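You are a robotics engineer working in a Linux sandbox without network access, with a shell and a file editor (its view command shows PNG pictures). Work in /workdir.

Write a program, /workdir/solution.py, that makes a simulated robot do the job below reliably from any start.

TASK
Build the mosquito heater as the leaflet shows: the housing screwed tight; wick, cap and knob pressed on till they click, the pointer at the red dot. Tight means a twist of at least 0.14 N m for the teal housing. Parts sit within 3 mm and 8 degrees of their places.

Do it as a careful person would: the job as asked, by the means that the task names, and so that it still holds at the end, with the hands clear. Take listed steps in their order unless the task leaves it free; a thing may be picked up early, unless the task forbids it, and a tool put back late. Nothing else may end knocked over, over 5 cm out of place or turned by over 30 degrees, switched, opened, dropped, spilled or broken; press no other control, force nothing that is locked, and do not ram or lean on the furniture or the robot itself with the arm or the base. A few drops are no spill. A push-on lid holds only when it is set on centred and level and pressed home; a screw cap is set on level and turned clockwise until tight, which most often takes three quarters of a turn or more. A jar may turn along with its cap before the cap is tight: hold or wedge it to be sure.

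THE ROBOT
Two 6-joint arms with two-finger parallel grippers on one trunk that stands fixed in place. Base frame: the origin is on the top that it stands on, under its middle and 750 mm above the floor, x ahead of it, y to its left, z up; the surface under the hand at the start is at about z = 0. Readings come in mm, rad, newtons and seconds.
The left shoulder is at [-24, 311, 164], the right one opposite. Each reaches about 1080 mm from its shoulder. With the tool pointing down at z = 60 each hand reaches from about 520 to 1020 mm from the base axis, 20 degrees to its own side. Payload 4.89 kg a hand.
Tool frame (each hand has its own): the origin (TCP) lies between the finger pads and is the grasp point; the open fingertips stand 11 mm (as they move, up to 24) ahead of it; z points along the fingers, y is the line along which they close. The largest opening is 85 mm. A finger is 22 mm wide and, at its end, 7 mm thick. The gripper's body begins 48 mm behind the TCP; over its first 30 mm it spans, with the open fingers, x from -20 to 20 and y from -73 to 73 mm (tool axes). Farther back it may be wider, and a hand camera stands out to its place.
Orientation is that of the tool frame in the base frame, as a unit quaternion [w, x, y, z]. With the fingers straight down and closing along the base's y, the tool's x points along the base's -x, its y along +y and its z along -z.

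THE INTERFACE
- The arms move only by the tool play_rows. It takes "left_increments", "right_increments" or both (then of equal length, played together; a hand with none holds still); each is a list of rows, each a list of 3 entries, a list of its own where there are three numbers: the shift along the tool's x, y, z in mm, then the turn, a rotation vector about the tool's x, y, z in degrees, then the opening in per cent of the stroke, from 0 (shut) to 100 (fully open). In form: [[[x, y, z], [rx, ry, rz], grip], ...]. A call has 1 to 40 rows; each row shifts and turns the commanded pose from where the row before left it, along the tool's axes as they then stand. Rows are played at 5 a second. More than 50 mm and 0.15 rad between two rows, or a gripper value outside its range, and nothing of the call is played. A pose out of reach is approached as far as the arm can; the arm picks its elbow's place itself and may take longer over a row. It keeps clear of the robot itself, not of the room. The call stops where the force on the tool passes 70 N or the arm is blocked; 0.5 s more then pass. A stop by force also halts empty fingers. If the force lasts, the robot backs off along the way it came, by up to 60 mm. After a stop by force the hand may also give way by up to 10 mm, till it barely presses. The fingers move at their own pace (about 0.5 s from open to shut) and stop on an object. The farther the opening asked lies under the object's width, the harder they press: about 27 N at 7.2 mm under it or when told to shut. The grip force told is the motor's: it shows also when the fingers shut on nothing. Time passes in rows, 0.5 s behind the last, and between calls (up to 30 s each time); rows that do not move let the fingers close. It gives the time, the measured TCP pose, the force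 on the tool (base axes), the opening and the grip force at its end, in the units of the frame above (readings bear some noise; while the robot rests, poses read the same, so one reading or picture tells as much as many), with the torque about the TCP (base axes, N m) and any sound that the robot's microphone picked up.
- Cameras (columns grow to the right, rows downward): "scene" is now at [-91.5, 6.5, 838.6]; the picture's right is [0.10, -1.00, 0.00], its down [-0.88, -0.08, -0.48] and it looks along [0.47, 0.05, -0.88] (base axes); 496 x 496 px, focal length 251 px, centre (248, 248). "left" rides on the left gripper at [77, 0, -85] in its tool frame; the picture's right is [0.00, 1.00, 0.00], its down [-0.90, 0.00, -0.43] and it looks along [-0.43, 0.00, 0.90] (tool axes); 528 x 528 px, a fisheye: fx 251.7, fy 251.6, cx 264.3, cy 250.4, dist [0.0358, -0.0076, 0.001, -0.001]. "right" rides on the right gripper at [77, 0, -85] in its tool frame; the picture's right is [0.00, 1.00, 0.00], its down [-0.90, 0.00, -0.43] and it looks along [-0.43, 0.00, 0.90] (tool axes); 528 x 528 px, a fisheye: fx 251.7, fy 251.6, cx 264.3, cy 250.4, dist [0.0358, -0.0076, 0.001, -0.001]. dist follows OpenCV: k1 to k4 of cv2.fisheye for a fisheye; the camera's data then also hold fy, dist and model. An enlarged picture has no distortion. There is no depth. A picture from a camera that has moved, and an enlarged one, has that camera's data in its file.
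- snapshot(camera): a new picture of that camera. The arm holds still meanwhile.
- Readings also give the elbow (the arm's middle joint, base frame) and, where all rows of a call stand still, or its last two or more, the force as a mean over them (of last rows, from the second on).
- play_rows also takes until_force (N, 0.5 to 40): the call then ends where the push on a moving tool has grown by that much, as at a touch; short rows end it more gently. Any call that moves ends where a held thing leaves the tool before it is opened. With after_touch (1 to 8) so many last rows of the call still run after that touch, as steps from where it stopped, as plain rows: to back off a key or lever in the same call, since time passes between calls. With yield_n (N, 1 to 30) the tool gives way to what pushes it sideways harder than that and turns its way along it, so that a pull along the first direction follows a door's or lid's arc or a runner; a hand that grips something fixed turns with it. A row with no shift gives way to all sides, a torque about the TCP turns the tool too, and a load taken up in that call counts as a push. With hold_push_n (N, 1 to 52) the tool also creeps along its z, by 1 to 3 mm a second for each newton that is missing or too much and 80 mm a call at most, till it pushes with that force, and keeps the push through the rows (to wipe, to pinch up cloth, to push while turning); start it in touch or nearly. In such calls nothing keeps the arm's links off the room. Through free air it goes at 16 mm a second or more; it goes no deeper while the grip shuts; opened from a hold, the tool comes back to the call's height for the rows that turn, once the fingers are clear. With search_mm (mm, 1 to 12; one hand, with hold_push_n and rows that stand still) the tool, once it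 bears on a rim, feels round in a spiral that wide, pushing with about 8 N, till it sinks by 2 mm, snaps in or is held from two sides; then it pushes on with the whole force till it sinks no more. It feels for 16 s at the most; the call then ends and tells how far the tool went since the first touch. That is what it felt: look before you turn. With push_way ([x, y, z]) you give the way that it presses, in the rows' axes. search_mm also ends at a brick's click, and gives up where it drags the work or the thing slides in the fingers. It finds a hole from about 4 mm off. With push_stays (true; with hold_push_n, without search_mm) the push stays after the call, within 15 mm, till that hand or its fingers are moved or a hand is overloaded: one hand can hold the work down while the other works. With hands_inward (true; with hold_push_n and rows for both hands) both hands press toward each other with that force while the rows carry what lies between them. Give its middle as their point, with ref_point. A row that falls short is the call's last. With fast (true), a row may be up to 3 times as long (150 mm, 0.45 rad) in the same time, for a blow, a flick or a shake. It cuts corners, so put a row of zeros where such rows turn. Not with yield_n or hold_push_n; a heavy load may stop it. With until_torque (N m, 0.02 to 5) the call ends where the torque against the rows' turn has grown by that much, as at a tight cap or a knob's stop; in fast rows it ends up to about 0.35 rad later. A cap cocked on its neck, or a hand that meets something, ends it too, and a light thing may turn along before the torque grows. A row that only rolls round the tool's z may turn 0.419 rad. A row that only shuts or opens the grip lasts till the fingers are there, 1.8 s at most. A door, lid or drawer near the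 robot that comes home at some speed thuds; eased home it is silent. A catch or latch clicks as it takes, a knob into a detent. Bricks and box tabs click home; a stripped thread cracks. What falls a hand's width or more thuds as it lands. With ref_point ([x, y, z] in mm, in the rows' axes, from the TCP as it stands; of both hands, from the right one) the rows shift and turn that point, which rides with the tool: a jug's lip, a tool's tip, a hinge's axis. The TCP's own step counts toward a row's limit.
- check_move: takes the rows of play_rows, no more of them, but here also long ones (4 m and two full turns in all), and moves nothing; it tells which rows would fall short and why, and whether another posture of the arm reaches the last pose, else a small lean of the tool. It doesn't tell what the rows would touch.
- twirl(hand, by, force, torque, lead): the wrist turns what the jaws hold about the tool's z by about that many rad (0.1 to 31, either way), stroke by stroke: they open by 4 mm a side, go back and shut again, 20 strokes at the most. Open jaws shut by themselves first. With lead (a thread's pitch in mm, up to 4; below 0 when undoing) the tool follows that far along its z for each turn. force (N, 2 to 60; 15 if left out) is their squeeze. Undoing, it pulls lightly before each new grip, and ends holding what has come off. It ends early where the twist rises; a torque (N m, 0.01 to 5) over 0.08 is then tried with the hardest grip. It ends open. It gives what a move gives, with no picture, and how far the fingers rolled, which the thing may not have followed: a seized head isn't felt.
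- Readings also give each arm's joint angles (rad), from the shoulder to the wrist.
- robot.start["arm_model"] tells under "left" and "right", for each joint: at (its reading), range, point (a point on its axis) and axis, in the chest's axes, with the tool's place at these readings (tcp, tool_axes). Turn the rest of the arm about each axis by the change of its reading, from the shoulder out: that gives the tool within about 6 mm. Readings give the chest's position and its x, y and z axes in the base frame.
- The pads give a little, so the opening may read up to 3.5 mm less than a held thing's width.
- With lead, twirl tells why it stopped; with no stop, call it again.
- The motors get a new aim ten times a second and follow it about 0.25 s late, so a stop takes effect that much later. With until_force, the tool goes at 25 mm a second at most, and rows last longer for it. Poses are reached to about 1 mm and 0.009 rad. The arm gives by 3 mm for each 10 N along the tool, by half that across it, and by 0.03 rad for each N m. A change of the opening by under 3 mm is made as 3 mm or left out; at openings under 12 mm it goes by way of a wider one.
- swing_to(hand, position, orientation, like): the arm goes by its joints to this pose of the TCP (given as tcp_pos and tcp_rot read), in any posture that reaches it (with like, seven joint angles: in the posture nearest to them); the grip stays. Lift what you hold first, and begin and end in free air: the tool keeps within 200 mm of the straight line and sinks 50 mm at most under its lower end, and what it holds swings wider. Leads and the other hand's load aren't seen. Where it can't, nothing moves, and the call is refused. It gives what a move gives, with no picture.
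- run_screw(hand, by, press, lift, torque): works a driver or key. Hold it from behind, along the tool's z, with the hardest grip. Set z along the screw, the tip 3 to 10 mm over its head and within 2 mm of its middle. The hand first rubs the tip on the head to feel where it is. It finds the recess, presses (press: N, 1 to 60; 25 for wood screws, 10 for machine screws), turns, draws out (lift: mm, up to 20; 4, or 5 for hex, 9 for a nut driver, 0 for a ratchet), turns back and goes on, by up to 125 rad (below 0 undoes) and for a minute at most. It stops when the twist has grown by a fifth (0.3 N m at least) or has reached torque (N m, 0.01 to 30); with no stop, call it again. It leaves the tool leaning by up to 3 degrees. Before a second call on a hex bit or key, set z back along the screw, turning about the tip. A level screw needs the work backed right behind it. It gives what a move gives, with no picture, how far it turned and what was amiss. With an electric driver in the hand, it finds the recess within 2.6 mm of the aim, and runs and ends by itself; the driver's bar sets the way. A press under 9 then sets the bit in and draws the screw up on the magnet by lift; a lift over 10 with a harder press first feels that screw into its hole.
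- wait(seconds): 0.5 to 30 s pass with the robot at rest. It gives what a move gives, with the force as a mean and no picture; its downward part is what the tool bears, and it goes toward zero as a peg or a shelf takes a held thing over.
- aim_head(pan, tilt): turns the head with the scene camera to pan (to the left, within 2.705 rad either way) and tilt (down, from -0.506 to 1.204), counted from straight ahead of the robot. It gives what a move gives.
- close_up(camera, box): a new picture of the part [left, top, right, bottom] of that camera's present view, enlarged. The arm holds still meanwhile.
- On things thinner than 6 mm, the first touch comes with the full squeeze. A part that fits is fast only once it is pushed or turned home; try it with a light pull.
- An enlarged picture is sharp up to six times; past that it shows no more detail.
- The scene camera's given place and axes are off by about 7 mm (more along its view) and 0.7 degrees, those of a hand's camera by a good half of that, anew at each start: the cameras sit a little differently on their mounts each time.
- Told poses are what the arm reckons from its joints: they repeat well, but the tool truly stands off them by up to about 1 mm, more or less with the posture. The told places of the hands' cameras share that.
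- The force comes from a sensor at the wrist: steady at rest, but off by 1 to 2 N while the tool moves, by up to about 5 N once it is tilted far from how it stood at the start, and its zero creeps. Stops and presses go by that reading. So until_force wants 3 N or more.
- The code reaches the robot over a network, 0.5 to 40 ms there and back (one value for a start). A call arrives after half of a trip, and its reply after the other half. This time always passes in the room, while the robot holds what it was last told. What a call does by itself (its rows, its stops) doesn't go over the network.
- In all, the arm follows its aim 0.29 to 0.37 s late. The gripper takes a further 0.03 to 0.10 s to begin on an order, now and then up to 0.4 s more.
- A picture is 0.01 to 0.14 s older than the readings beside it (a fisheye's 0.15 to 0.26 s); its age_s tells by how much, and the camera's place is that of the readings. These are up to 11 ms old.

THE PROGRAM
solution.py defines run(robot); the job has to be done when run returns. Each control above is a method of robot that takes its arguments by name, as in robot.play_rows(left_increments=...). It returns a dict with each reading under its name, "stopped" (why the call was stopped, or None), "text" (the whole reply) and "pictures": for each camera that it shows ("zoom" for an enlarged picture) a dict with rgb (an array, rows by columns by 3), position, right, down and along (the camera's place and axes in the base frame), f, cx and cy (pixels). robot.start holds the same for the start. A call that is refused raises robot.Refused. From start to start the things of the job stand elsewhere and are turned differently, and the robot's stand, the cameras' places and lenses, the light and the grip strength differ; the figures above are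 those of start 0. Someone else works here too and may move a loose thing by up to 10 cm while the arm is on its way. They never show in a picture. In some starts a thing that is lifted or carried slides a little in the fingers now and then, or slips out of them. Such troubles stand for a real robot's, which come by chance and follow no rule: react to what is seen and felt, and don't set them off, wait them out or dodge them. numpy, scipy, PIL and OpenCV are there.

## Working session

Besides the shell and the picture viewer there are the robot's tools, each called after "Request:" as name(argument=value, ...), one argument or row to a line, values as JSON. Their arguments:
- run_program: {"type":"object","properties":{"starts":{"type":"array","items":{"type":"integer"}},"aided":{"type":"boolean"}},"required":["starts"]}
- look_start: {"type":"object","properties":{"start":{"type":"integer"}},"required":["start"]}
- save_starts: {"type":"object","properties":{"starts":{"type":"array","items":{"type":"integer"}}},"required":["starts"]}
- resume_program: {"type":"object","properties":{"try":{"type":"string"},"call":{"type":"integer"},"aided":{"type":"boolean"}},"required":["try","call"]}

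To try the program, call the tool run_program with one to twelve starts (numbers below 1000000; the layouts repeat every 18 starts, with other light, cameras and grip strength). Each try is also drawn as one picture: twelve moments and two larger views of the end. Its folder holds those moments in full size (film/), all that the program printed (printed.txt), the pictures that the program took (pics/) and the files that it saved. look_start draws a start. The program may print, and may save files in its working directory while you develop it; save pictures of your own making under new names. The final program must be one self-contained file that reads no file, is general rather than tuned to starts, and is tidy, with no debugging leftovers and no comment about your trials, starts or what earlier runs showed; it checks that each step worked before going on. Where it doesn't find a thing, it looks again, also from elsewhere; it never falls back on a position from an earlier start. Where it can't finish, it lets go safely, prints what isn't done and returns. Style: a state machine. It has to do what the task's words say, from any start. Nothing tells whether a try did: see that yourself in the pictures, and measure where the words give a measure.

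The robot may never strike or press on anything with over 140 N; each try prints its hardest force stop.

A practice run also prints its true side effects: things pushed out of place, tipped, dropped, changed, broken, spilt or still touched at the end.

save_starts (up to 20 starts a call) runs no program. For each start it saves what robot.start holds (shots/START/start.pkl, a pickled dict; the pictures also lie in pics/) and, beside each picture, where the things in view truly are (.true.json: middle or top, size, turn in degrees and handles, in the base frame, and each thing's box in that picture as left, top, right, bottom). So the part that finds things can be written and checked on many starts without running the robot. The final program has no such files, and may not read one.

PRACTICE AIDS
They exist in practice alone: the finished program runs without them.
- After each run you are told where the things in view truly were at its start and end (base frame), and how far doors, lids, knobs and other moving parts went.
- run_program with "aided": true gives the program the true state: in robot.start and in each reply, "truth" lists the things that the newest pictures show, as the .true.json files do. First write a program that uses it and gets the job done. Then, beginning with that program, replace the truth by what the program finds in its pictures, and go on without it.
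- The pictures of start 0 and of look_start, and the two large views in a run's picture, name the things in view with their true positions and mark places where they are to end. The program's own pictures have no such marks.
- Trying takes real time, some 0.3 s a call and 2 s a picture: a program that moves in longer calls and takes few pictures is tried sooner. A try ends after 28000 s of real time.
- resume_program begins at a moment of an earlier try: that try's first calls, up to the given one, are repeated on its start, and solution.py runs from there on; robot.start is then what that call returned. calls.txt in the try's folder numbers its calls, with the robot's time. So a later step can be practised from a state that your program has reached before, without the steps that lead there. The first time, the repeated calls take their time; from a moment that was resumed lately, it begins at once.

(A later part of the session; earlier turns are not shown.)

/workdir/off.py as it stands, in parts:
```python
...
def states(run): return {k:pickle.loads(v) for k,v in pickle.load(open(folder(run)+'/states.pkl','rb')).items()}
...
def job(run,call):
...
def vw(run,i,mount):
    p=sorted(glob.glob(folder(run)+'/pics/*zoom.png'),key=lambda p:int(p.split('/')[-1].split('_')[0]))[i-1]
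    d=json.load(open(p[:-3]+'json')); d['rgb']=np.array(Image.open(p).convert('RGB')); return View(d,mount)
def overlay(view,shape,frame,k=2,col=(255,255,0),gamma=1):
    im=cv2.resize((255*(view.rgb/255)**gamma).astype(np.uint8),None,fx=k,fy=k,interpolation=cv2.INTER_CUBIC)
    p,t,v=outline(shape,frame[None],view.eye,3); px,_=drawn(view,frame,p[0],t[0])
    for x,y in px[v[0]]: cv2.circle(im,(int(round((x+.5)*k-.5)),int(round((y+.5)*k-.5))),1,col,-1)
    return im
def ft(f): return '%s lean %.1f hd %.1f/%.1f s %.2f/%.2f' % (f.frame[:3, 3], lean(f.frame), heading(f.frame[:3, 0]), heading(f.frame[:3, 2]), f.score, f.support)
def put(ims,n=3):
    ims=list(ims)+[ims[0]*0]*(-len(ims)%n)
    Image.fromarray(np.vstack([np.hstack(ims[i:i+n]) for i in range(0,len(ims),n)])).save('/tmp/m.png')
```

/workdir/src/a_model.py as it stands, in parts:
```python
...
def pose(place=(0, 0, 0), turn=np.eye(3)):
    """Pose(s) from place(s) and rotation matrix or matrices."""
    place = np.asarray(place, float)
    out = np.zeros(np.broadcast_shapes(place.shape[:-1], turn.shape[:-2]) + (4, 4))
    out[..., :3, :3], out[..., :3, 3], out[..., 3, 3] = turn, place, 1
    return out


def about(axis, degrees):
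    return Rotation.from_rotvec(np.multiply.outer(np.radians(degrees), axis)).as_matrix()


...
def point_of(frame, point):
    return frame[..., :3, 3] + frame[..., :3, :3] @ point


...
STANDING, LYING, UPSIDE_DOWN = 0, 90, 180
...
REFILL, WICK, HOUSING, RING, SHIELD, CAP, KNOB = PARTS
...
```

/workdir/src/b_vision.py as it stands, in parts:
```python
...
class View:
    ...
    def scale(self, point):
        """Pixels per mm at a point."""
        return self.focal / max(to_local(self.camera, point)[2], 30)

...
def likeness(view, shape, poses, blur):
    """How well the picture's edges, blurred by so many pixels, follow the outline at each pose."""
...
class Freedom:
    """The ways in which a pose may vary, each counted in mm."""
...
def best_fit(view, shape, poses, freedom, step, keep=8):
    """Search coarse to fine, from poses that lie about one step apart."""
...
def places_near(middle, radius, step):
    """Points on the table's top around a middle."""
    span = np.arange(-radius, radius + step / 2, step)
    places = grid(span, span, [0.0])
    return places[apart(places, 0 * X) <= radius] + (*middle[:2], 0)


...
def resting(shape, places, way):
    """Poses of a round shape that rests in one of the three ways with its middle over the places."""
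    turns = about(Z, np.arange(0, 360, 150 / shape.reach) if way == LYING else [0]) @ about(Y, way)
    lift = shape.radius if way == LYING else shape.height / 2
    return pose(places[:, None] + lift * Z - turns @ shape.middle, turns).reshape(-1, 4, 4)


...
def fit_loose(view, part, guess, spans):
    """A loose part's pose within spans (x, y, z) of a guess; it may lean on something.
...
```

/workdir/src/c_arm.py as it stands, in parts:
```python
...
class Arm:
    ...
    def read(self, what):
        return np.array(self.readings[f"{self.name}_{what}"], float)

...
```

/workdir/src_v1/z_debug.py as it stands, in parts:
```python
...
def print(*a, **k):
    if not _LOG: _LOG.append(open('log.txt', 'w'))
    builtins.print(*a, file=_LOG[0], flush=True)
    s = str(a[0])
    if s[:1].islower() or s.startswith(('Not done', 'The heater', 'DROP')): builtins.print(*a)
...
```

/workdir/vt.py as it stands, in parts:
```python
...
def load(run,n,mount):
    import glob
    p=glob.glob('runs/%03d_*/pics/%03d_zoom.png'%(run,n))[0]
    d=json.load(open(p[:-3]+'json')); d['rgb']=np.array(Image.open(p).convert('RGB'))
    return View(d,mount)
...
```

```bash
cd /workdir && sed -n 340,650p src/e_job.py; cat src/z_debug.py
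```

```text
        planner = Planner(scene, arm, COLLAR)
        stances = planner.firm_grasps(seen)
        arm.grip(COLLAR.width + SPARE)
        if not self.hover(stances, planner.costs(stances), height=scene.heater().height):
            self.room_made = True
        elif self.measure_foot():
            self.room_made = True
            self.target = self.target + (*(scene.foot - seen)[:3, 3], 0, 0)
            self.reach_in()
            shift = scene.way_to_room()
            arm.move(self.target + 4 * UP, step=2)
            self.creep(self.target + (*shift, 0, 0) + 4 * UP)
            arm.move(self.target + (*shift, 0, 0) - UP, step=1.4, until_force=TOUCH)
            scene.foot = shifted(scene.foot, shift)
            self.let_go()
            self.measure_foot()
        else:
            raise Setback("the foot is not where it was seen")
        return State.FIND

    def find(self):
        scene, part = self.scene, self.part
        if not self.room_made and WICK not in scene.built and np.linalg.norm(scene.way_to_room()) > 14:
            return State.MAKE_ROOM
        near = scene.loose.pop(part, scene.foot)[:3, 3]
        if near[1] * self.arm.side > 130:
            scene.loose[part] = pose(near)
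            return State.CHANGE_ARM
        self.arm.grip(STROKE)
        for point in self.lookouts(near):
            frame = self.search(point)
            if frame is not None:
                middle = point_of(frame, part.shape.middle)
                scene.loose = {other: place for other, place in scene.loose.items()
                               if apart(place[:3, 3], middle) > other.shape.radius}
                scene.note(part, frame)
                home = not part.fastening and scene.sits(part, frame, part.seat + 2.2)
                return self.tick_off() if home else State.APPROACH
        raise Setback("it is not to be seen")

    def approach(self):
        """Hover over the part and measure it from near by. If that keeps failing, the lookout's view counts."""
        part, frame = self.part, self.scene.loose[self.part]
        for opening, stances, costs in self.planner.grasps(frame, makeshifts=self.setbacks > 0):
            self.arm.grip(opening)
            if self.hover(stances, costs, height=part.shape.height - part.tips + 15):
                break
        else:
            self.setbacks += 1
            return State.CHANGE_ARM if self.setbacks <= MAX_SETBACKS else State.GIVE_UP
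        fit = fit_loose(self.close_view(frame), part, frame, (6, 6, 0))
        turn = Rotation.from_matrix(fit.frame[:3, :3] @ frame[:3, :3].T)
        shift = point_of(fit.frame, part.shape.middle) - point_of(frame, part.shape.middle)
        if is_part(part, fit) and np.linalg.norm(shift) < 7 and np.degrees(turn.magnitude()) < 12:
            self.scene.note(part, fit.frame)
            self.target = self.target + (*shift, 0, 0)
        elif self.scene.repeats(self.arm.stance) < 2:
            raise Setback("it is not where it was seen")
        return State.GRASP

    def grasp(self):
        arm, part, scene = self.arm, self.part, self.scene
        self.reach_in()
        frame = scene.loose.pop(part)
        self.held = np.linalg.inv(arm.frame) @ frame
        self.held[1, 3] -= point_of(self.held, part.shape.middle)[1]
        self.check_grip()
        arm.clicked = False
        if scene.sits(part, frame, part.rest + 1.5):
            return State[part.fastening.upper() or "INSPECT"]
        arm.move(self.target + self.planner.lift(frame) * UP, step=6)
        return State.CARRY

    def carry(self):
        """Take the part over its place, higher than all of the heater."""
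        self.measure_held()
        height = max(self.part.entry, self.scene.heater().height) - self.part.rest + 28
        for _ in range(3):
            if not self.hover(*self.planner.placings(self.held), height=height):
                return State.SET_DOWN
            if self.measure_foot():
                return State.INSERT
        raise Setback("the foot can't be made out from over it")

    def set_down(self):
        """Leave the part on a tray, to take it anew with a better grasp."""
        self.setbacks += 1
        self.put_away()
        return State.RECOVER

    def put_away(self):
        arm = self.arm
        if not self.hover(*self.planner.set_downs(self.held), height=25):
            raise Setback("there is no room to set it down")
        self.check_grip()
        arm.move(self.target - 6 * UP, step=2, until_force=TOUCH)
        self.scene.loose[self.part] = arm.frame @ self.held
        self.let_go()

    def over_seat(self, height):
        return self.planner.over_seat(self.held, self.target[3], height)

    def insert(self):
        """Line the part up and lower it; where it meets a rim, tap for the way in."""
        arm, part = self.arm, self.part
        self.measure_held()
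        if np.isinf(self.planner.costs(self.over_seat(part.rest + 2)[None])[0]):
            raise Setback("there is no room to put it on as it is held")
        if part is KNOB:
            self.measure_dial()
            self.creep(self.over_seat(part.entry + 35))
            self.measure_dial()
        else:
            self.creep(self.over_seat(self.scene.heater().height + 8))
            if not self.measure_foot():
                raise Setback("the foot is not where it was seen")
        self.measure_held()
        self.creep(self.over_seat((arm.frame @ self.held)[2, 3] - 2))
        for tap in TAPS:
            aside = (*about(Z, self.target[3]) @ tap, 0, 0)
            self.creep(self.over_seat(part.entry + 3) + aside)
            if self.lower(self.over_seat(part.seat - 3) + aside):
                return State[part.fastening.upper() or "INSPECT"]
            arm.move(arm.stance + max(part.entry + 3 - (arm.frame @ self.held)[2, 3], 2) * UP, step=3)
            self.measure_held()
        raise Setback("it doesn't go in")

    def lower(self, goal):
        """Lower the part for as long as it sinks. Returns whether it then rests on its place."""
        arm, part = self.arm, self.part

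        def rests():
            self.check_grip()
            height = part.rest + min(3.5 if part is KNOB else 2.5, 0.6 * (part.entry - part.rest))
            return arm.clicked or self.scene.sits(part, arm.frame @ self.held, height)

        sunk = np.inf
        while sunk > 0.7 and not rests():
            before = arm.frame[2, 3]
            arm.move(goal, step=1.4, until_force=TOUCH)
            sunk = before - arm.frame[2, 3]
        if not rests():
            arm.press(NUDGE)
            arm.ease()
        held = self.held
        if not rests() and self.sees_held() and not rests():
            self.held = held    # half hidden in the heater, it is not seen well enough to go by
        return rests()

    def press_till_click(self, forces):
        for force in forces:
            if not self.arm.clicked:
                self.arm.press(force)

    def point(self):
        """Turn the knob's pointer to the red dot. Pressed by the pads, its fluted side would turn it again."""
        arm = self.arm
        if arm.clicked:
            return State.INSPECT
        self.sees_held()
        turn = wrapped(self.over_seat(KNOB.rest)[3] - arm.stance[3])
        if 1.5 < abs(turn) < 20:
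            arm.move(arm.stance + turn * YAW, turn=2)
        return State.PUSH

    def press(self):
        """Press the part home as it is held."""
        self.press_till_click(PRESS_FORCES)
        return State.INSPECT if self.arm.clicked else State.PUSH

    def push(self):
        """Let go, see that the part sits right, and push it home with the fingertips on its top."""
        arm, part, scene = self.arm, self.part, self.scene
        scene.loose[part] = scene.seat(part, part.rest)
        self.let_go()
        if not self.seen_seated(part.rest, turn=4):
            raise Setback("it doesn't sit on its place")
        opening = 2.5 * part.shape.tubes[-1][0]
        top = point_of(scene.loose[part], part.shape.height * Z)
        stances = arm.unwound(stances_for(tip_reach(opening) * Z, top, *grid(np.arange(0, 360, 15), [0, -8, 8]).T))
        arm.grip(opening)
        if self.hover(stances, self.planner.costs(stances) + 30 * np.abs(stances[:, 4]), height=12):
            arm.move(self.target - 5 * UP, step=1.4, until_force=TOUCH)
            self.press_till_click(PUSH_FORCES)
            arm.move(self.target + 12 * UP, step=5)
        arm.grip(part.width + SPARE)
        if not arm.clicked:
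            raise Setback("it doesn't click")
        return State.INSPECT

    def screw(self):
        """Turn the housing clockwise, stroke by stroke, till it is tight."""
        arm = self.arm
        self.scene.loose[HOUSING], self.held = arm.frame @ self.held, None
        turned, snug = 0, False
        while turned < 4 * 360:
            end = self.regrip_housing()
            turned += arm.stance[3] - end
            idle_twist = arm.twist
            arm.grip(0)
            if not snug:
                arm.press(SCREW_PUSH)
                snug = arm.move(arm.stance + (end - arm.stance[3]) * YAW, turn=6,
                                hold_push_n=SCREW_PUSH, until_torque=SNUG)
            if snug:
                arm.press(TIGHTEN_PUSH)
            firm = 0
            while snug and arm.stance[3] - end > 5:
                arm.move(arm.stance - 5 * YAW, hold_push_n=TIGHTEN_PUSH)
                twist = arm.twist - idle_twist
                snug, firm = twist > SNUG / 2, firm + 1 if twist > TIGHT else 0
                if twist > END_STOP or firm == 4:
                    return State.INSPECT
        raise Setback("it doesn't get tight")

    def regrip_housing(self):
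        """Bring the open fingers round the housing to the start of the longest free stroke.

        Returns the yaw at which that stroke ends.
        """
        arm, scene = self.arm, self.scene
        arm.ease()
        arm.grip(HOUSING.width + SPARE)
        guess = pose(scene.loose[HOUSING][:3, 3])
        fit = fit_loose(self.close_view(guess), HOUSING, guess, (4.5, 4.5, 3))
        if not is_part(HOUSING, fit) or lean(fit.frame) > 4:
            raise Setback("it doesn't sit level on its thread")
        scene.loose[HOUSING] = fit.frame
        scene.foot = shifted(scene.foot, (fit.frame - scene.foot)[:3, 3] * (1, 1, 0))
        pad = fit.frame[:3, 3] + (HOUSING.tips + PAD_HALF) * Z
        stances = stances_for(pad_middle(HOUSING.width), pad, np.arange(360, -360, -10), 0)
        gap = gaps(self.planner.obstacles, *arm.balls(stances, self.planner.hand))
        free = arm.might_reach(stances) & (gap.min(1) > 4)
        strokes = [(first, count) for count in (27, 20, 14, 10, 7, 4) for first in range(len(stances) - count)
                   if free[first:first + count].all()]
        strokes.sort(key=lambda s: (-s[1], crowding(gap[s[0]:s[0] + s[1]]).max() + abs(stances[s[0], 3]) / 10))
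        for first, count in strokes[::2][:12]:
            start, end = stances[first], stances[first + count - 1]
            swing = between([arm.stance, start], 10)
            if gaps(self.planner.obstacles, *arm.balls(swing, self.planner.hand)).min() > 2 \
                    and abs(arm.stance[4]) < 20 and arm.reaches([start, end]):
                self.travel(np.r_[start[:3], arm.stance[3], 0], start)
            elif route := self.route_to(start + 45 * UP, then=[start, end]):
                self.travel(*route)
                self.creep(start)
            else:
                continue
            return end[3]
        raise Setback("there is no room to turn it")

    def inspect(self):
        """Let go, and see that the part is home."""
        part = self.part
        self.let_go()
        if not self.seen_seated(part.seat):
            if not part.fastening:
                raise Setback("it is not home")
            self.flaws.append(f"{part.name} (fast, but not seen to sit right)")
        return self.tick_off()

    def tick_off(self):
        part = self.part
        self.scene.loose.pop(part, None)
        self.scene.built.append(part)
        self.scene.mishaps.clear()
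        self.setbacks = 0
        return State.WITHDRAW if part is PARTS[-1] else State.FIND

    def recover(self):
        """Back off, and go on from what the hand holds."""
        if self.setbacks > MAX_SETBACKS:
            return State.GIVE_UP
        self.scene.mishaps.append(self.arm.stance)
        self.check_grip()
        if self.held is not None and self.arm.clicked:
            return State.INSPECT
        if self.held is not None:
            self.arm.move(self.arm.stance + self.planner.lift(self.arm.frame @ self.held) * UP, step=6)
            return State.SET_DOWN if self.setbacks % 3 == 0 else State.CARRY
        if self.arm.stance[2] < LOOKOUTS[0, 2]:
            self.let_go()
        if not self.arm.calibrated:
            return State.CALIBRATE
        return State.FIND if self.scene.trays else State.SURVEY

    def give_up(self):
        self.check_grip()
        if self.held is not None:
            self.put_away()
        return State.WITHDRAW

    def withdraw(self):
        """Leave the hand empty and clear of everything."""
        arm = self.arm
        if self.held is not None:
            arm.move(arm.stance - arm.stance[2] * UP, step=3, until_force=TOUCH)
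        if arm.opening == 0:
            self.let_go()
        self.travel(arm.stance + max(240 - arm.stance[2], 0) * UP)
        return State.END


def run(robot):
    Job(robot).run()


# ---- development logging
import pickle, traceback, time
np.set_printoptions(precision=2, suppress=True, linewidth=170)
import builtins
_LOG = []
def print(*a, **k):
    if not _LOG: _LOG.append(open('log.txt', 'w'))
    builtins.print(*a, file=_LOG[0], flush=True)
    s = str(a[0])
    if s[:1].islower() or s.startswith(('Not done', 'The heater', 'DROP')): builtins.print(*a)
class Logged:
    def __init__(s, robot, n=0): s.r, s.start, s.Refused, s.n = robot, robot.start, robot.Refused, n
    def __getattr__(s, name):
        def call(**kw):
            r = getattr(s.r, name)(**kw); s.n += 1
            if name == 'check_move' and 'fall short' in r['text']: print('  #%d check:' % s.n, len(list(kw.values())[0]), r['text'].replace('\n', ' ')[:150])
            if 'clock' in r:
                h = kw.get('hand') or ('left' if 'left_increments' in kw else 'right')
                opts = {k: v for k, v in kw.items() if 'increments' not in k and k != 'push_way'}
                extra = [l for l in r['text'].split('\n') if not l.startswith(('left_', 'right_', 'chest', 'head', 'clock', 'truth', 'left joints', 'right joints'))]
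                extra = [e for e in extra if e.strip()]
                if set(opts) - {'until_force'} or extra or r['stopped'] or np.linalg.norm(r[h + '_ft_force']) > 5:
                    print('  #%d %s' % (s.n, h[0]), r[h + '_tcp_pos'], 'F', r[h + '_ft_force'], 'Tz', r[h + '_ft_torque'][2], 'w', r[h + '_grip_width'], r[h + '_finger_force'], *opts.values(), *[e.replace('; the commanded pose now lies on the row\'s line, as far along as the tool got', '').replace('the force on the tool changed by as much as was asked','touch') for e in extra])
            return r
        return call
def ft(f): return '%s lean %.1f hd %.1f/%.1f s %.2f/%.2f' % (f.frame[:3, 3], lean(f.frame), heading(f.frame[:3, 0]), heading(f.frame[:3, 2]), f.score, f.support)
VIEWS = []
def _wrap(owner, name, after):
    get = owner.get if isinstance(owner, dict) else lambda n: getattr(owner, n)
    f = get(name)
    def g(*a, **k):
        r = f(*a, **k); after(r, *a); return r
    if isinstance(owner, dict): owner[name] = g
    else: setattr(owner, name, g)
G = globals()
_wrap(Arm, 'look', lambda v, a, *_: VIEWS.append(v.told))
_wrap(G, 'fit_loose', lambda f, v, p, *_: print('  v%d loose' % len(VIEWS), p.name, ft(f)))
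for _n in ('find_foot', 'find_tray', 'find_leaflet'): _wrap(G, _n, lambda f, *_, n=_n: print('  v%d' % len(VIEWS), n, ft(f)))
_wrap(Arm, 'calibrate', lambda f, a, *_: print('  mount', a.mount[:3, 3], Rotation.from_matrix(a.mount[:3, :3]).as_rotvec(degrees=True), 'cam', a.camera[:3, 3], 'bias', a.bias, None if f is None else f[:3, 3]))
_wrap(Job, 'take_stock', lambda r, *_: print('  stock', *['%s %s %.2f' % (p.name, np.round(f.frame[:2, 3]), f.score) for p, f in r]))
_wrap(Job, 'hover', lambda r, j, s, c, *_: print('  hover', r, j.target, '%.0f' % c.min(initial=np.inf), np.isfinite(c).sum()))
LAST = []
_conv = Fit.convinces
def _c(s, *a): LAST[:] = [s]; return _conv(s, *a)
Fit.convinces = _c
_wrap(Job, 'measure_foot', lambda r, j: print('  v%d foot' % len(VIEWS), r, ft(LAST[0])))
_wrap(Job, 'measure_dial', lambda r, j: print('  v%d dial' % len(VIEWS), point_of(LAST[0].frame, SHAFT), ft(LAST[0])))
_mh = Job.sees_held
def _m(j):
    old = j.held
    try: return _mh(j)
    finally:
        if j.held is not None: print('  v%d held' % len(VIEWS), j.held[:3, 3], 'd', (j.held - old)[:3, 3], 'tilt %.1f s %.2f/%.2f' % (righting_pitch(j.held), LAST[0].score, LAST[0].support), 'at', to_local(j.scene.seat(j.part, 0), (j.arm.frame @ j.held)[:3, 3]))
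Job.sees_held = _m
_wrap(Job, 'lower', lambda r, j, *_: print('  lowered', r, to_local(j.scene.seat(j.part, 0), (j.arm.frame @ j.held)[:3, 3]), 'hd %.1f' % heading((np.linalg.inv(j.scene.seat(j.part, 0)) @ j.arm.frame @ j.held)[:3, 0])))
STATES = {}
def _state(name):
    f = getattr(Job, name)
    def g(j):
        print('%s %s %s call %d t %.0f cpu %.0f' % (name.upper(), j.part.name, j.arm.name, j.robot.n, j.arm.readings['clock'], time.process_time()), flush=True)
        s = j.scene
        STATES[j.robot.n] = pickle.dumps(dict(state=name.upper(), cur=j.arm.name, job={k: getattr(j, k) for k in ('held', 'target', 'setbacks', 'room_made')},
            scene={k: getattr(s, k) for k in ('leaflet', 'foot', 'trays', 'holders')}, loose={p.name: f for p, f in s.loose.items()}, built=len(s.built),
            arms={a.name: dict({k: getattr(a, k) for k in ('mount', 'camera', 'opening', 'bias', 'calibrated', 'aim', 'aim_known', 'clicked', 'base')}, lens={k: v for k, v in a.lens.items() if k != 'rgb'}) for a in (j.arm, j.idle_arm)}))
        pickle.dump(STATES, open('states.pkl', 'wb'))
        return f(j)
    setattr(Job, name, g)
for _s in State:
    if _s is not State.END: _state(_s.name.lower())
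def restore(robot, blob, n):
    d = pickle.loads(blob); robot = Logged(robot, n + 1); robot.start = dict(robot.r.wait(seconds=0.5))
    robot.start['arm_model'] = {h: {'point': [d['arms'][h]['base']]} for h in d['arms']}
    for h in d['arms']: d['arms'][h]['lens']['rgb'] = np.zeros((528, 528, 3))
    robot.start['pictures'] = {h: d['arms'][h]['lens'] for h in d['arms']}
    j = Job(robot)
    for a in (j.arm, j.idle_arm): a.__dict__.update(d['arms'][a.name])
    if j.arm.name != d['cur']: j.arm, j.idle_arm = j.idle_arm, j.arm
    j.__dict__.update(d['job']); j.scene.__dict__.update(d['scene'])
    j.scene.loose = {p: d['loose'][p.name] for p in PARTS if p.name in d['loose']}; j.scene.built = PARTS[:d['built']]
    return j, State[d['state']]
def go_on(j, state):
    first = [True]; ca = j.change_arm
    def entry():
        if first: first.clear(); return state
        return ca()
    j.change_arm = entry; j.run()
def run(robot):
    if 'BLOB' in G: go_on(*restore(robot, BLOB, CALL))
    else: Job(Logged(robot)).run()
```

```bash
cd /workdir && cat off.py sheet.py lg.sh lg2.sh ed.py; ls runs | tail -12; grep -n "knob" runs/028_start7*/log.txt | head -80
```

```text
import pickle,glob,json,time,sys
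exec(''.join(open(f).read() for f in sorted(glob.glob('src/[a-e]_*.py'))))
from PIL import Image
np.set_printoptions(precision=2,suppress=True,linewidth=170)
def folder(run): return glob.glob('runs/%s*'%run)[0]
def states(run): return {k:pickle.loads(v) for k,v in pickle.load(open(folder(run)+'/states.pkl','rb')).items()}
class Fake:
    Refused=KeyError
def job(run,call):
    d=states(run)[call]; r=Fake(); r.start={'arm_model':{h:{'point':[a['base']]} for h,a in d['arms'].items()},'pictures':{}}
    for h,a in d['arms'].items():
        a['lens']['rgb']=np.zeros((528,528,3)); r.start['pictures'][h]=a['lens']
        r.start.update({h+'_tcp_pos':a['aim'][:3,3]-a['bias'],h+'_tcp_rot':np.roll(Rotation.from_matrix(a['aim'][:3,:3]).as_quat(),1),h+'_grip_width':a['opening'] or PARTS[min(d['built'],6)].width})
    j=Job(r)
    for a in (j.arm,j.idle_arm): a.__dict__.update(d['arms'][a.name])
    if j.arm.name!=d['cur']: j.arm,j.idle_arm=j.idle_arm,j.arm
    j.__dict__.update(d['job']); j.scene.__dict__.update(d['scene'])
    j.scene.loose={p:d['loose'][p.name] for p in PARTS if p.name in d['loose']}; j.scene.built=PARTS[:d['built']]
    return j
def vw(run,i,mount):
    p=sorted(glob.glob(folder(run)+'/pics/*zoom.png'),key=lambda p:int(p.split('/')[-1].split('_')[0]))[i-1]
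    d=json.load(open(p[:-3]+'json')); d['rgb']=np.array(Image.open(p).convert('RGB')); return View(d,mount)
def overlay(view,shape,frame,k=2,col=(255,255,0),gamma=1):
    im=cv2.resize((255*(view.rgb/255)**gamma).astype(np.uint8),None,fx=k,fy=k,interpolation=cv2.INTER_CUBIC)
    p,t,v=outline(shape,frame[None],view.eye,3); px,_=drawn(view,frame,p[0],t[0])
    for x,y in px[v[0]]: cv2.circle(im,(int(round((x+.5)*k-.5)),int(round((y+.5)*k-.5))),1,col,-1)
    return im
def ft(f): return '%s lean %.1f hd %.1f/%.1f s %.2f/%.2f' % (f.frame[:3, 3], lean(f.frame), heading(f.frame[:3, 0]), heading(f.frame[:3, 2]), f.score, f.support)
def put(ims,n=3):
    ims=list(ims)+[ims[0]*0]*(-len(ims)%n)
    Image.fromarray(np.vstack([np.hstack(ims[i:i+n]) for i in range(0,len(ims),n)])).save('/tmp/m.png')
import sys,glob
from PIL import Image,ImageDraw
run,a,b=sys.argv[1],int(sys.argv[2]),int(sys.argv[3]); n=int(sys.argv[4]) if len(sys.argv)>4 else 6; out=sys.argv[5] if len(sys.argv)>5 else '/tmp/m.png'
ps=sorted(glob.glob(glob.glob('/workdir/runs/%s*'%run)[0]+'/pics/*zoom.png'),key=lambda p:int(p.split('/')[-1].split('_')[0]))
sel=list(enumerate(ps,1))[a-1:b]; s=1320//n
im=Image.new('RGB',(n*s,s*((len(sel)+n-1)//n)))
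for k,(i,p) in enumerate(sel):
    im.paste(Image.open(p).resize((s,s)),(k%n*s,k//n*s)); ImageDraw.Draw(im).text((k%n*s+3,k//n*s+3),'v%d %s'%(i,p.split('/')[-1][:3]),fill=(255,255,0))
im.save(out)
#!/bin/bash
# lg.sh run: the unusual lines of a try's log
python3 - "$@" <<'P'
import sys,re,glob
for run in sys.argv[1:]:
  for d in sorted(glob.glob('runs/%s'%run)):
    print('=====',d); st=''
    for l in open((glob.glob(d+'/log.txt')+[d+'/printed.txt'])[0]):
        l=l.rstrip(); show=False
        if re.match('[A-Z_]+ ',l): st=l; show=l.startswith(('SET_DOWN','MAKE_ROOM','GIVE','WITHDRAW'))
        elif not l.startswith(' '): show=True
        elif 'False' in l or 'check:' in l or ('heard' in l and 'snap' not in l): show=True
        elif 'stopped' in l and not re.search('4.0 stopped|0.1 stopped',l): show=True
        elif ' held ' in l:
            d3=[float(x) for x in re.search(r' d \[(.*?)\]',l).group(1).split()]; show=max(map(abs,d3))>0.9
        if show: print((' '.join(st.split()[:2]+st.split()[4:5])+':' if l.startswith(' ') else '')+re.sub(' +',' ',l)[:190])
P
#!/bin/bash
# lg2.sh run pattern lines: the log from a pattern on, condensed
sed -n "/$2/,\$p" runs/$1/log.txt | grep -v -e stock -e find_tray -e find_foot -e '  mount' | sed 's/  */ /g; s/ cpu.*//; s/hand would fall short//; s/no clear posture.*//' | cut -c1-170 | head -${3:-40}
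def sub(path, pairs):
    s=open(path).read()
    for a,b in pairs:
        if isinstance(a,tuple):
            i=s.index(a[0]); k=s.index(a[1],i) if a[1] else len(s); s=s[:i]+b+s[k:]
        else:
            assert s.count(a)==1,(path,a,s.count(a)); s=s.replace(a,b)
    open(path,'w').write(s)
027_start239
027_start241
027_start243
027_start248
028_start0
028_start1
028_start3
028_start4
028_start6
028_start7
028_start8
028_start9
14:  stock ring [  16. -160.] 0.69 shield [  11. -233.] 0.48 cap [  90. -175.] 0.74 knob [  85. -249.] 0.75
188:  stock ring [  18. -159.] 0.66 shield [  13. -234.] 0.63 cap [  92. -174.] 0.75 knob [  87. -249.] 0.68
209:  stock shield [  13. -234.] 0.63 cap [  92. -174.] 0.76 knob [  87. -249.] 0.67
242:  stock cap [  92. -174.] 0.76 knob [  87. -249.] 0.68
275:FIND knob left call 398 t 766 cpu 163
277:  stock knob [  87. -249.] 0.68
278:  v100 loose knob [  87.23 -248.9     5.  ] lean 0.0 hd -113.8/0.0 s 0.78/0.98
279:  v100 loose knob [  88.01 -248.54   21.  ] lean 180.0 hd 180.0/0.0 s 0.59/0.86
280:APPROACH knob left call 403 t 771 cpu 165
282:  v101 loose knob [  86.44 -249.42    5.  ] lean 0.0 hd -114.1/0.0 s 0.79/1.00
283:GRASP knob left call 407 t 784 cpu 169
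285:DROP knob 90 [ 100.11 -102.73   13.85] from 10
286:knob, carry: left by the test hook
287:RECOVER knob left call 417 t 809 cpu 175
288:FIND knob left call 419 t 812 cpu 175
290:  stock knob [ 104. -103.] 0.60
291:  v103 loose knob [ 106.03 -105.44    8.07] lean 4.0 hd 163.5/-156.3 s 0.41/0.76
292:  v103 loose knob [ 103.26 -102.77   16.87] lean 163.5 hd -178.8/-45.5 s 0.50/0.76
293:  v104 loose knob [101.65 -99.8   13.5 ] lean 76.9 hd -62.3/-59.1 s 0.52/0.84
294:  v104 loose knob [ 109.08 -110.09   14.07] lean 102.6 hd 122.9/129.3 s 0.42/0.75
295:APPROACH knob left call 425 t 818 cpu 179
297:  v105 loose knob [104.24 -94.68  17.3 ] lean 161.9 hd -178.4/4.1 s 0.31/0.84
298:knob, approach: it is not where it was seen
299:RECOVER knob left call 430 t 864 cpu 215
300:FIND knob left call 432 t 867 cpu 215
302:  stock knob [ 104. -103.] 0.58
303:  v107 loose knob [ 105.77 -104.51    5.32] lean 7.6 hd 0.3/159.6 s 0.00/0.00
304:  v107 loose knob [ 103.37 -102.74   16.62] lean 163.5 hd -178.8/-45.0 s 0.48/0.75
305:  v108 loose knob [101.62 -99.35  12.88] lean 76.9 hd -59.0/-58.3 s 0.56/0.83
306:  v108 loose knob [ 109.62 -111.69   17.07] lean 101.0 hd 121.5/123.0 s 0.40/0.72
307:  v109 loose knob [ 103.56 -102.92   16.78] lean 165.0 hd -179.0/-44.1 s 0.47/0.75
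308:  v109 loose knob [ 106.01 -105.      7.09] lean 4.4 hd -0.6/-160.4 s 0.00/0.00
309:APPROACH knob left call 440 t 879 cpu 220
310:CHANGE_ARM knob left call 440 t 879 cpu 220
311:FIND knob right call 442 t 896 cpu 220
313:  stock knob [ 101. -107.] 0.41
314:  v111 loose knob [ 102.47 -105.77    0.  ] lean 0.0 hd 0.0/0.0 s 0.00/0.00
315:  v111 loose knob [ 103.5  -105.29   16.  ] lean 180.0 hd 180.0/0.0 s 0.30/0.68
316:  v112 loose knob [  99.37 -110.61   12.68] lean 93.4 hd -126.4/53.6 s 0.38/0.74
317:  v112 loose knob [ 107.28 -100.86   16.08] lean 102.5 hd -126.3/-129.8 s 0.28/0.62
318:  v113 loose knob [ 103.41 -105.43   16.  ] lean 180.0 hd 180.0/0.0 s 0.31/0.67
319:  v113 loose knob [  99.78 -109.25    0.  ] lean 0.0 hd 160.0/180.0 s 0.28/0.69
320:APPROACH knob right call 449 t 899 cpu 225
322:  v114 loose knob [  97.63 -109.42   12.41] lean 106.6 hd -128.4/53.7 s 0.36/0.67
323:knob, approach: it is not where it was seen
324:RECOVER knob right call 453 t 911 cpu 227
325:FIND knob right call 455 t 914 cpu 227
327:  stock knob [ 102. -106.] 0.40
328:  v116 loose knob [ 101.55 -106.76    0.  ] lean 0.0 hd 50.5/0.0 s 0.33/0.73
329:  v116 loose knob [ 103.34 -104.8    16.  ] lean 180.0 hd 180.0/0.0 s 0.29/0.67
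330:  v117 loose knob [  99.5  -110.17   14.73] lean 96.5 hd -127.5/52.4 s 0.41/0.84
331:  v117 loose knob [ 106.74 -101.11   14.39] lean 102.7 hd -126.1/-130.3 s 0.29/0.66
332:  v118 loose knob [ 103.18 -105.16   16.  ] lean 180.0 hd 180.0/0.0 s 0.31/0.69
333:  v118 loose knob [ 101.35 -106.98    0.  ] lean 0.0 hd 50.5/-180.0 s 0.34/0.73
334:APPROACH knob right call 462 t 920 cpu 232
336:  v119 loose knob [  99.59 -109.6    14.36] lean 109.8 hd -128.6/51.7 s 0.42/0.75
337:knob, approach: it is not where it was seen
338:RECOVER knob right call 466 t 936 cpu 235
339:FIND knob right call 468 t 939 cpu 235
341:  stock knob [ 102. -107.] 0.40
342:  v121 loose knob [ 101.63 -107.03    0.  ] lean 0.0 hd 50.6/0.0 s 0.35/0.77
343:  v121 loose knob [ 103.86 -104.84   16.  ] lean 180.0 hd 180.0/0.0 s 0.31/0.57
344:  v122 loose knob [  99.77 -110.19   15.27] lean 95.1 hd -131.8/52.7 s 0.42/0.75
345:  v122 loose knob [109.88 -95.48  12.73] lean 82.4 hd 54.9/-121.3 s 0.27/0.59
346:  v123 loose knob [ 103.83 -104.97   16.  ] lean 180.0 hd 180.0/0.0 s 0.31/0.73
347:  v123 loose knob [ 102.15 -106.31    0.  ] lean 0.0 hd 50.5/180.0 s 0.27/0.71
348:APPROACH knob right call 475 t 947 cpu 241
350:  v124 loose knob [  99.18 -109.9    14.61] lean 109.1 hd -129.4/55.2 s 0.43/0.80
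351:knob, approach: it is not where it was seen
352:RECOVER knob right call 479 t 963 cpu 244
353:FIND knob right call 481 t 967 cpu 244
355:  stock knob [ 102. -106.] 0.38
356:  v126 loose knob [ 101.59 -106.93    0.  ] lean 0.0 hd 50.4/0.0 s 0.33/0.73
357:  v126 loose knob [ 102.87 -106.05   16.  ] lean 180.0 hd 180.0/0.0 s 0.31/0.68
358:  v127 loose knob [  98.44 -111.59   12.87] lean 97.3 hd -126.1/54.2 s 0.38/0.78
359:  v127 loose knob [ 107.63 -100.45   17.5 ] lean 102.9 hd -125.9/-130.0 s 0.28/0.68
360:  v128 loose knob [ 103.44 -105.32   16.  ] lean 180.0 hd 180.0/0.0 s 0.31/0.65
361:  v128 loose knob [ 100.42 -108.36    0.  ] lean 0.0 hd 0.0/180.0 s 0.00/0.00
362:APPROACH knob right call 488 t 974 cpu 249
363:CHANGE_ARM knob right call 488 t 974 cpu 249
```

```bash
cd /workdir && python3 sheet.py 028_start7 102 119 6 /tmp/m.png
```

```text
(no output)
```

View /tmp/m.png

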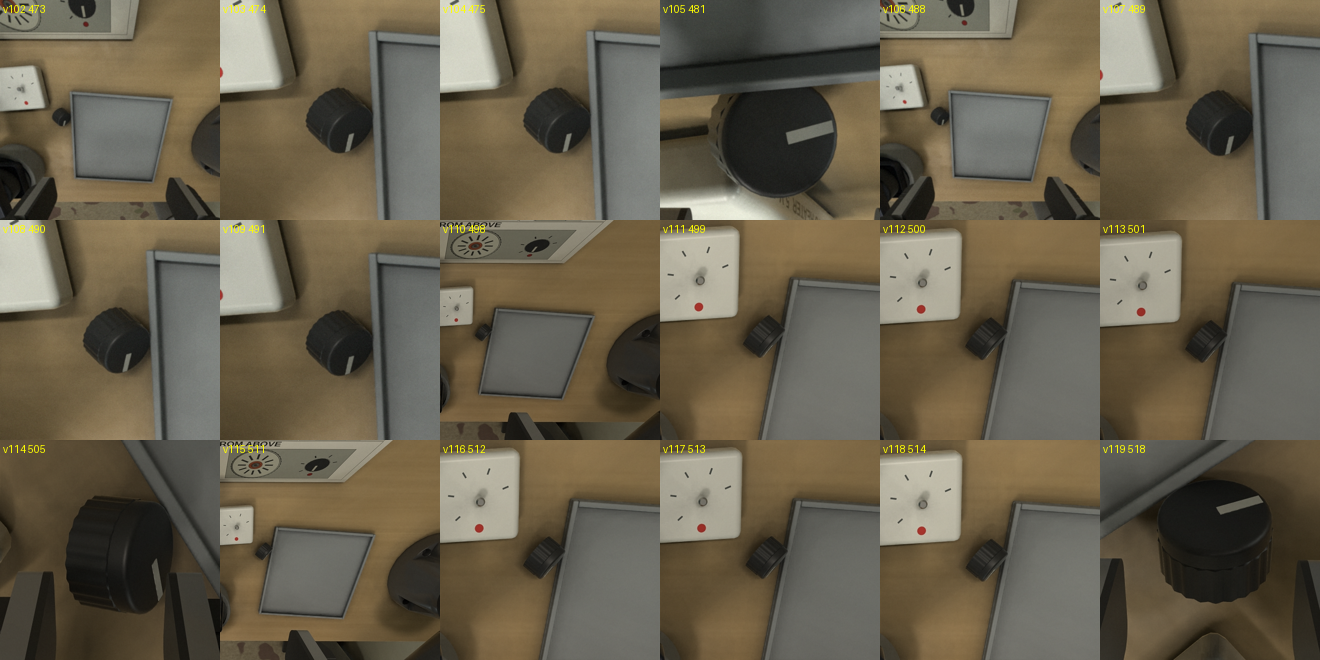

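```bash
cd /workdir && cat > /tmp/t1.py <<'E'
exec(open('off.py').read())
R='028_start7'
st=states(R); print(sorted(st)[-30:])
jl=job(R,425); jr=job(R,449)
ims=[]
for j,i in ((jl,104),(jl,105),(jr,112),(jr,114),(jr,119)):
    v=vw(R,i,j.arm.mount)
    P=resting(KNOB.shape,places_near(np.array([104,-105.]),8,1.5),LYING)
    fr=Freedom((X,Y),(Z,),KNOB.shape.middle,KNOB.shape.reach)
    f=best_fit(v,KNOB.shape,P,fr,2.5); print(i,ft(f),point_of(f.frame,KNOB.shape.middle))
    ims.append(overlay(v,KNOB.shape,f.frame,1,gamma=.6))
    g=fit_loose(v,KNOB,f.frame,(3,3,0)); print('  ',ft(g))
put(ims,3)
E
python3 /tmp/t1.py; grep -i knob runs/028_start7/*.txt | grep -v "^runs/028_start7/log" | tail -5 | cut -c1-300
```

```text
[432, 440, 442, 449, 453, 455, 462, 466, 468, 475, 479, 481, 488, 490, 496, 498, 505, 507, 514, 516, 523, 528, 530, 538, 540, 547, 551, 555, 556, 561]
104 [101.71 -99.69  13.85] lean 90.0 hd -61.2/-61.2 s 0.40/0.67 [ 105.56 -106.7    13.85]
   [101.64 -99.75  13.26] lean 76.7 hd -62.0/-59.1 s 0.52/0.86
105 [108.38 -91.57  13.85] lean 90.0 hd -114.0/-114.0 s 0.49/0.93 [105.13 -98.88  13.85]
   [107.4  -90.6   12.02] lean 82.2 hd -112.0/-108.4 s 0.60/0.95
112 [  99.04 -111.14   13.85] lean 90.0 hd 53.1/53.1 s 0.34/0.69 [ 103.85 -104.75   13.85]
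   [  99.84 -110.1    14.52] lean 93.2 hd -127.9/52.4 s 0.41/0.80
114 [  97.16 -102.98   13.85] lean 90.0 hd -25.3/-25.3 s 0.27/0.62 [ 104.39 -106.39   13.85]
   [  98.14 -102.94   10.85] lean 79.8 hd -24.3/-27.5 s 0.28/0.66
119 [ 102.5  -103.08   13.85] lean 90.0 hd -100.7/-100.7 s 0.41/0.75 [ 101.01 -110.94   13.85]
   [ 101.54 -104.62   17.01] lean 94.2 hd 79.4/-94.7 s 0.45/0.67
runs/028_start7/printed.txt:knob, approach: it is not where it was seen
runs/028_start7/printed.txt:knob, approach: it is not where it was seen
runs/028_start7/printed.txt:knob, approach: it is not where it was seen
runs/028_start7/printed.txt:knob, approach: it is not where it was seen
runs/028_start7/printed.txt:Not done: knob.
```

View /tmp/m.png

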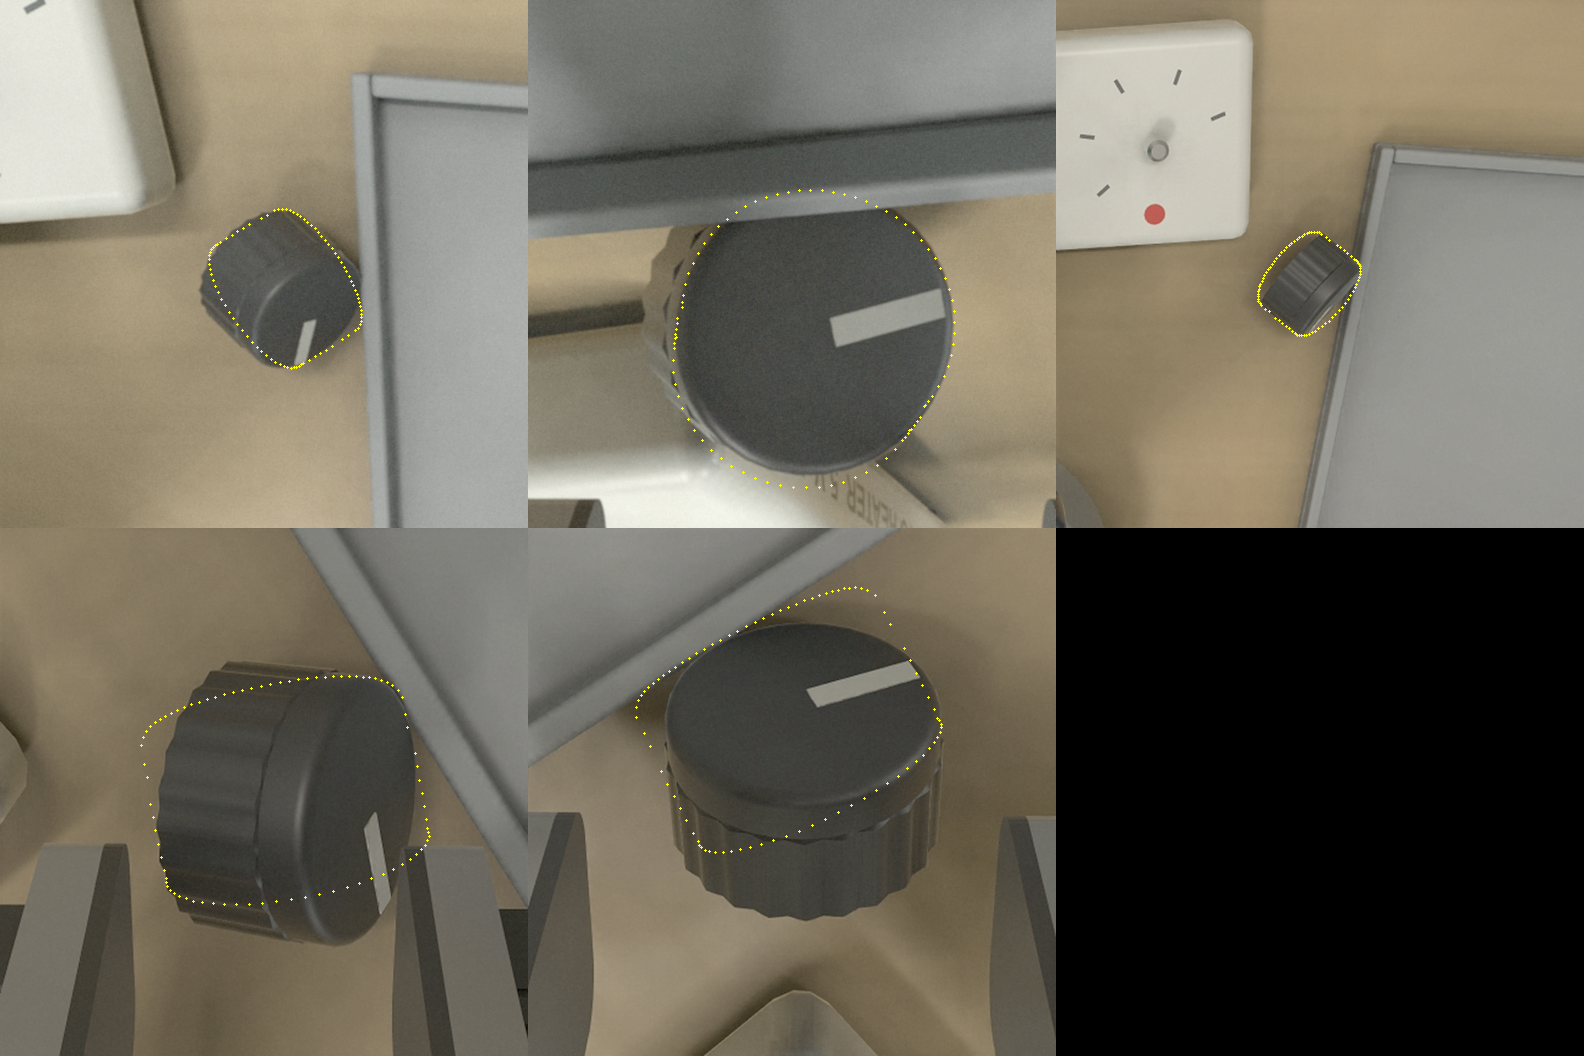

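```bash
cd /workdir && cat > /tmp/t1.py <<'E'
exec(open('off.py').read())
R='028_start7'
jl=job(R,425); jr=job(R,449)
ims=[]
T=about(Z,-127)@about(Y,90); F=pose(np.array([103.9,-104.8,13.85])-T@KNOB.shape.middle,T)
for j,i in ((jl,104),(jl,105),(jr,112),(jr,114),(jr,119)):
    v=vw(R,i,j.arm.mount)
    print(i,[round(float(likeness(v,KNOB.shape,F[None],b*v.scale(F[:3,3]))[0]),2) for b in (1.75,1,.5,.25)])
    ims.append(overlay(v,KNOB.shape,F,1,gamma=.6))
    g=fit_loose(v,KNOB,F,(3,3,0)); print('  ',ft(g))
put(ims,3)
E
python3 /tmp/t1.py
```

```text
104 [0.31, 0.26, 0.15, 0.13]
   [ 108.2  -101.02   13.22] lean 79.0 hd -122.5/-116.9 s 0.40/0.62
105 [0.52, 0.51, 0.33, 0.17]
   [108.86 -92.76  11.82] lean 77.8 hd -123.8/-117.7 s 0.53/0.98
112 [0.28, 0.24, 0.15, 0.11]
   [ 106.53 -101.46   14.4 ] lean 101.0 hd 51.7/-129.3 s 0.32/0.67
114 [0.28, 0.21, 0.1, 0.04]
   [ 107.   -100.1    14.78] lean 77.0 hd -128.1/-125.3 s 0.26/0.47
119 [0.49, 0.46, 0.29, 0.13]
   [107.89 -98.26  11.37] lean 76.0 hd -125.9/-125.3 s 0.36/0.55
```

View /tmp/m.png

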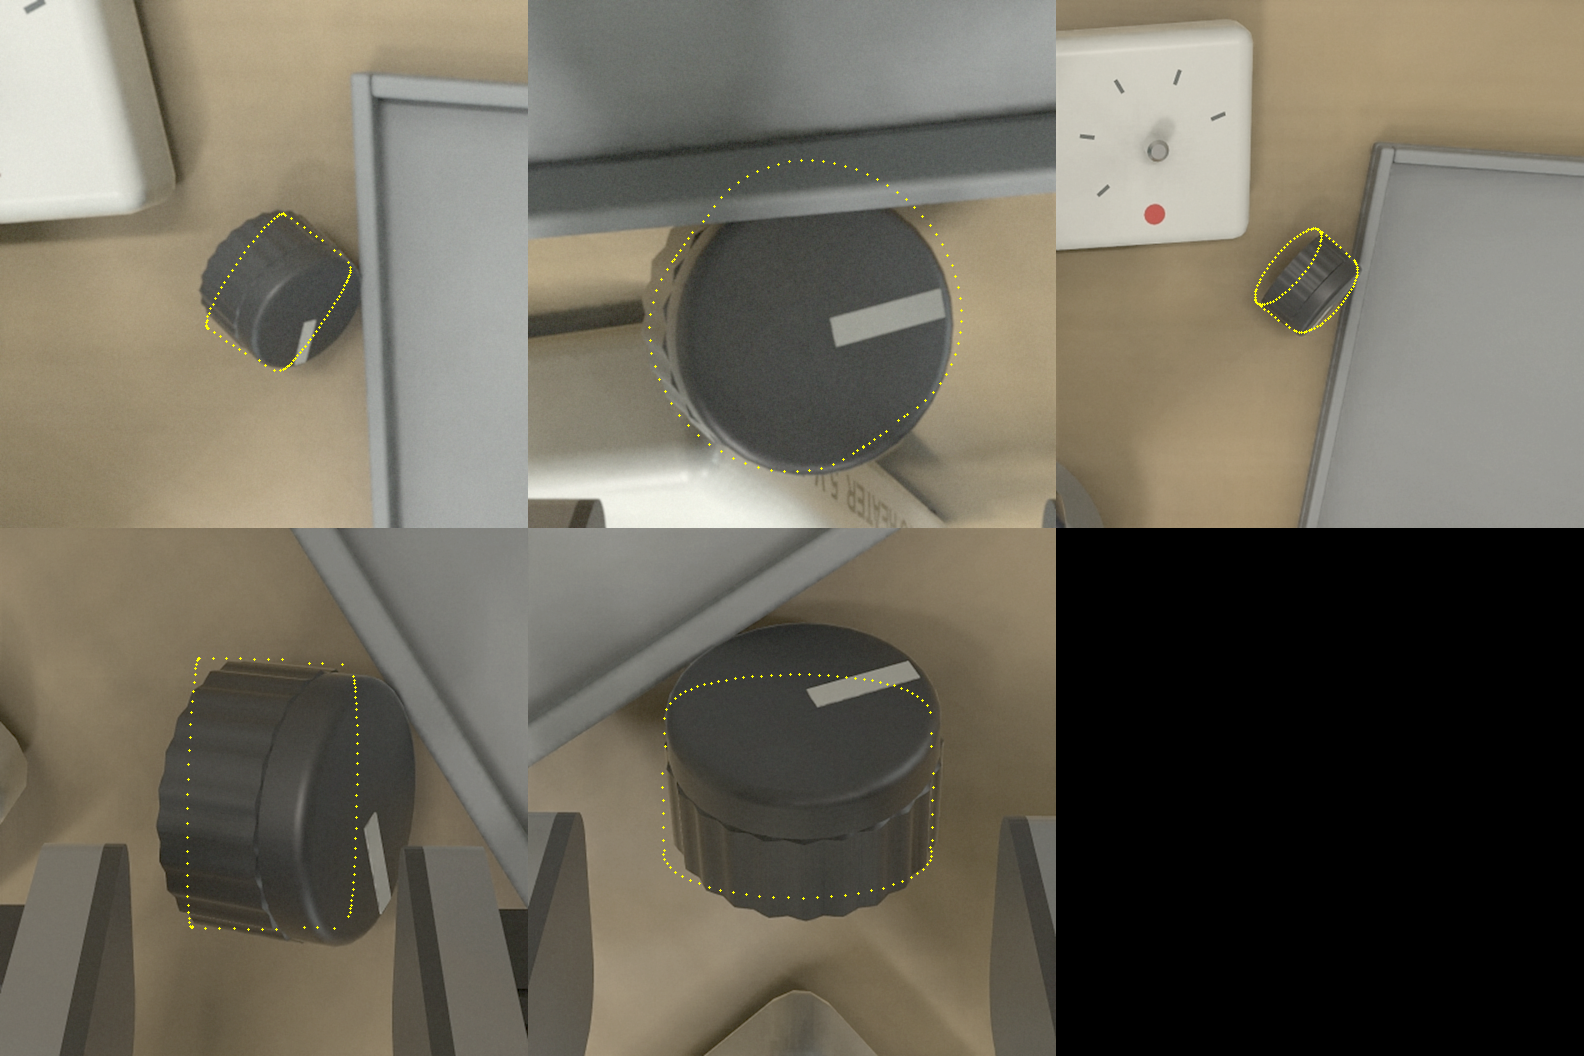

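```bash
cd /workdir && ls shots | head -30; ls shots/0 shots/0/pics; python3 - <<'E'
import json,glob
for s in range(18):
    seen={}
    for f in glob.glob(f'shots/{s}/**/*.true.json',recursive=True):
        d=json.load(open(f))
        for t in (d if isinstance(d,list) else d.get('things',d)):
            if isinstance(t,dict): seen[t.get('name')]=t
    if s==0: print(list(seen.values())[:2])
    print(s,[(n[:14],[round(x) for x in (t.get('middle') or t.get('top'))[:2]]) for n,t in seen.items() if not any(k in n for k in('refill','wick','housing','ring','shield','cap','knob'))])
E
```

```text
0
1
10
1002
11
12
13
14
15
16
17
18
19
2
21
25
27
28
3
36
38
4
45
46
5
54
56
6
63
7
shots/0:
pics
start.pkl

shots/0/pics:
000_left.json
000_left.png
000_left.true.json
000_right.json
000_right.png
000_right.true.json
000_scene.json
000_scene.png
000_scene.true.json
[{'name': 'heater foot', 'centre': [118.0, -28.0, 19.0], 'size': [136.0, 60.0, 37.0], 'yaw': -90.0, 'tilt': 0, 'foot_top_z': [0.0, 37.0], 'box': [232, -43, 346, -20]}, {'name': 'yellow refill', 'centre': [17.0, 225.0, 33.0], 'size': [40.0, 40.0, 56.0], 'yaw': -92.0, 'tilt': 0, 'foot_top_z': [5.0, 61.0]}]Traceback (most recent call last):
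  File "<stdin>", line 9, in <module>
TypeError: 'NoneType' object is not subscriptable
```

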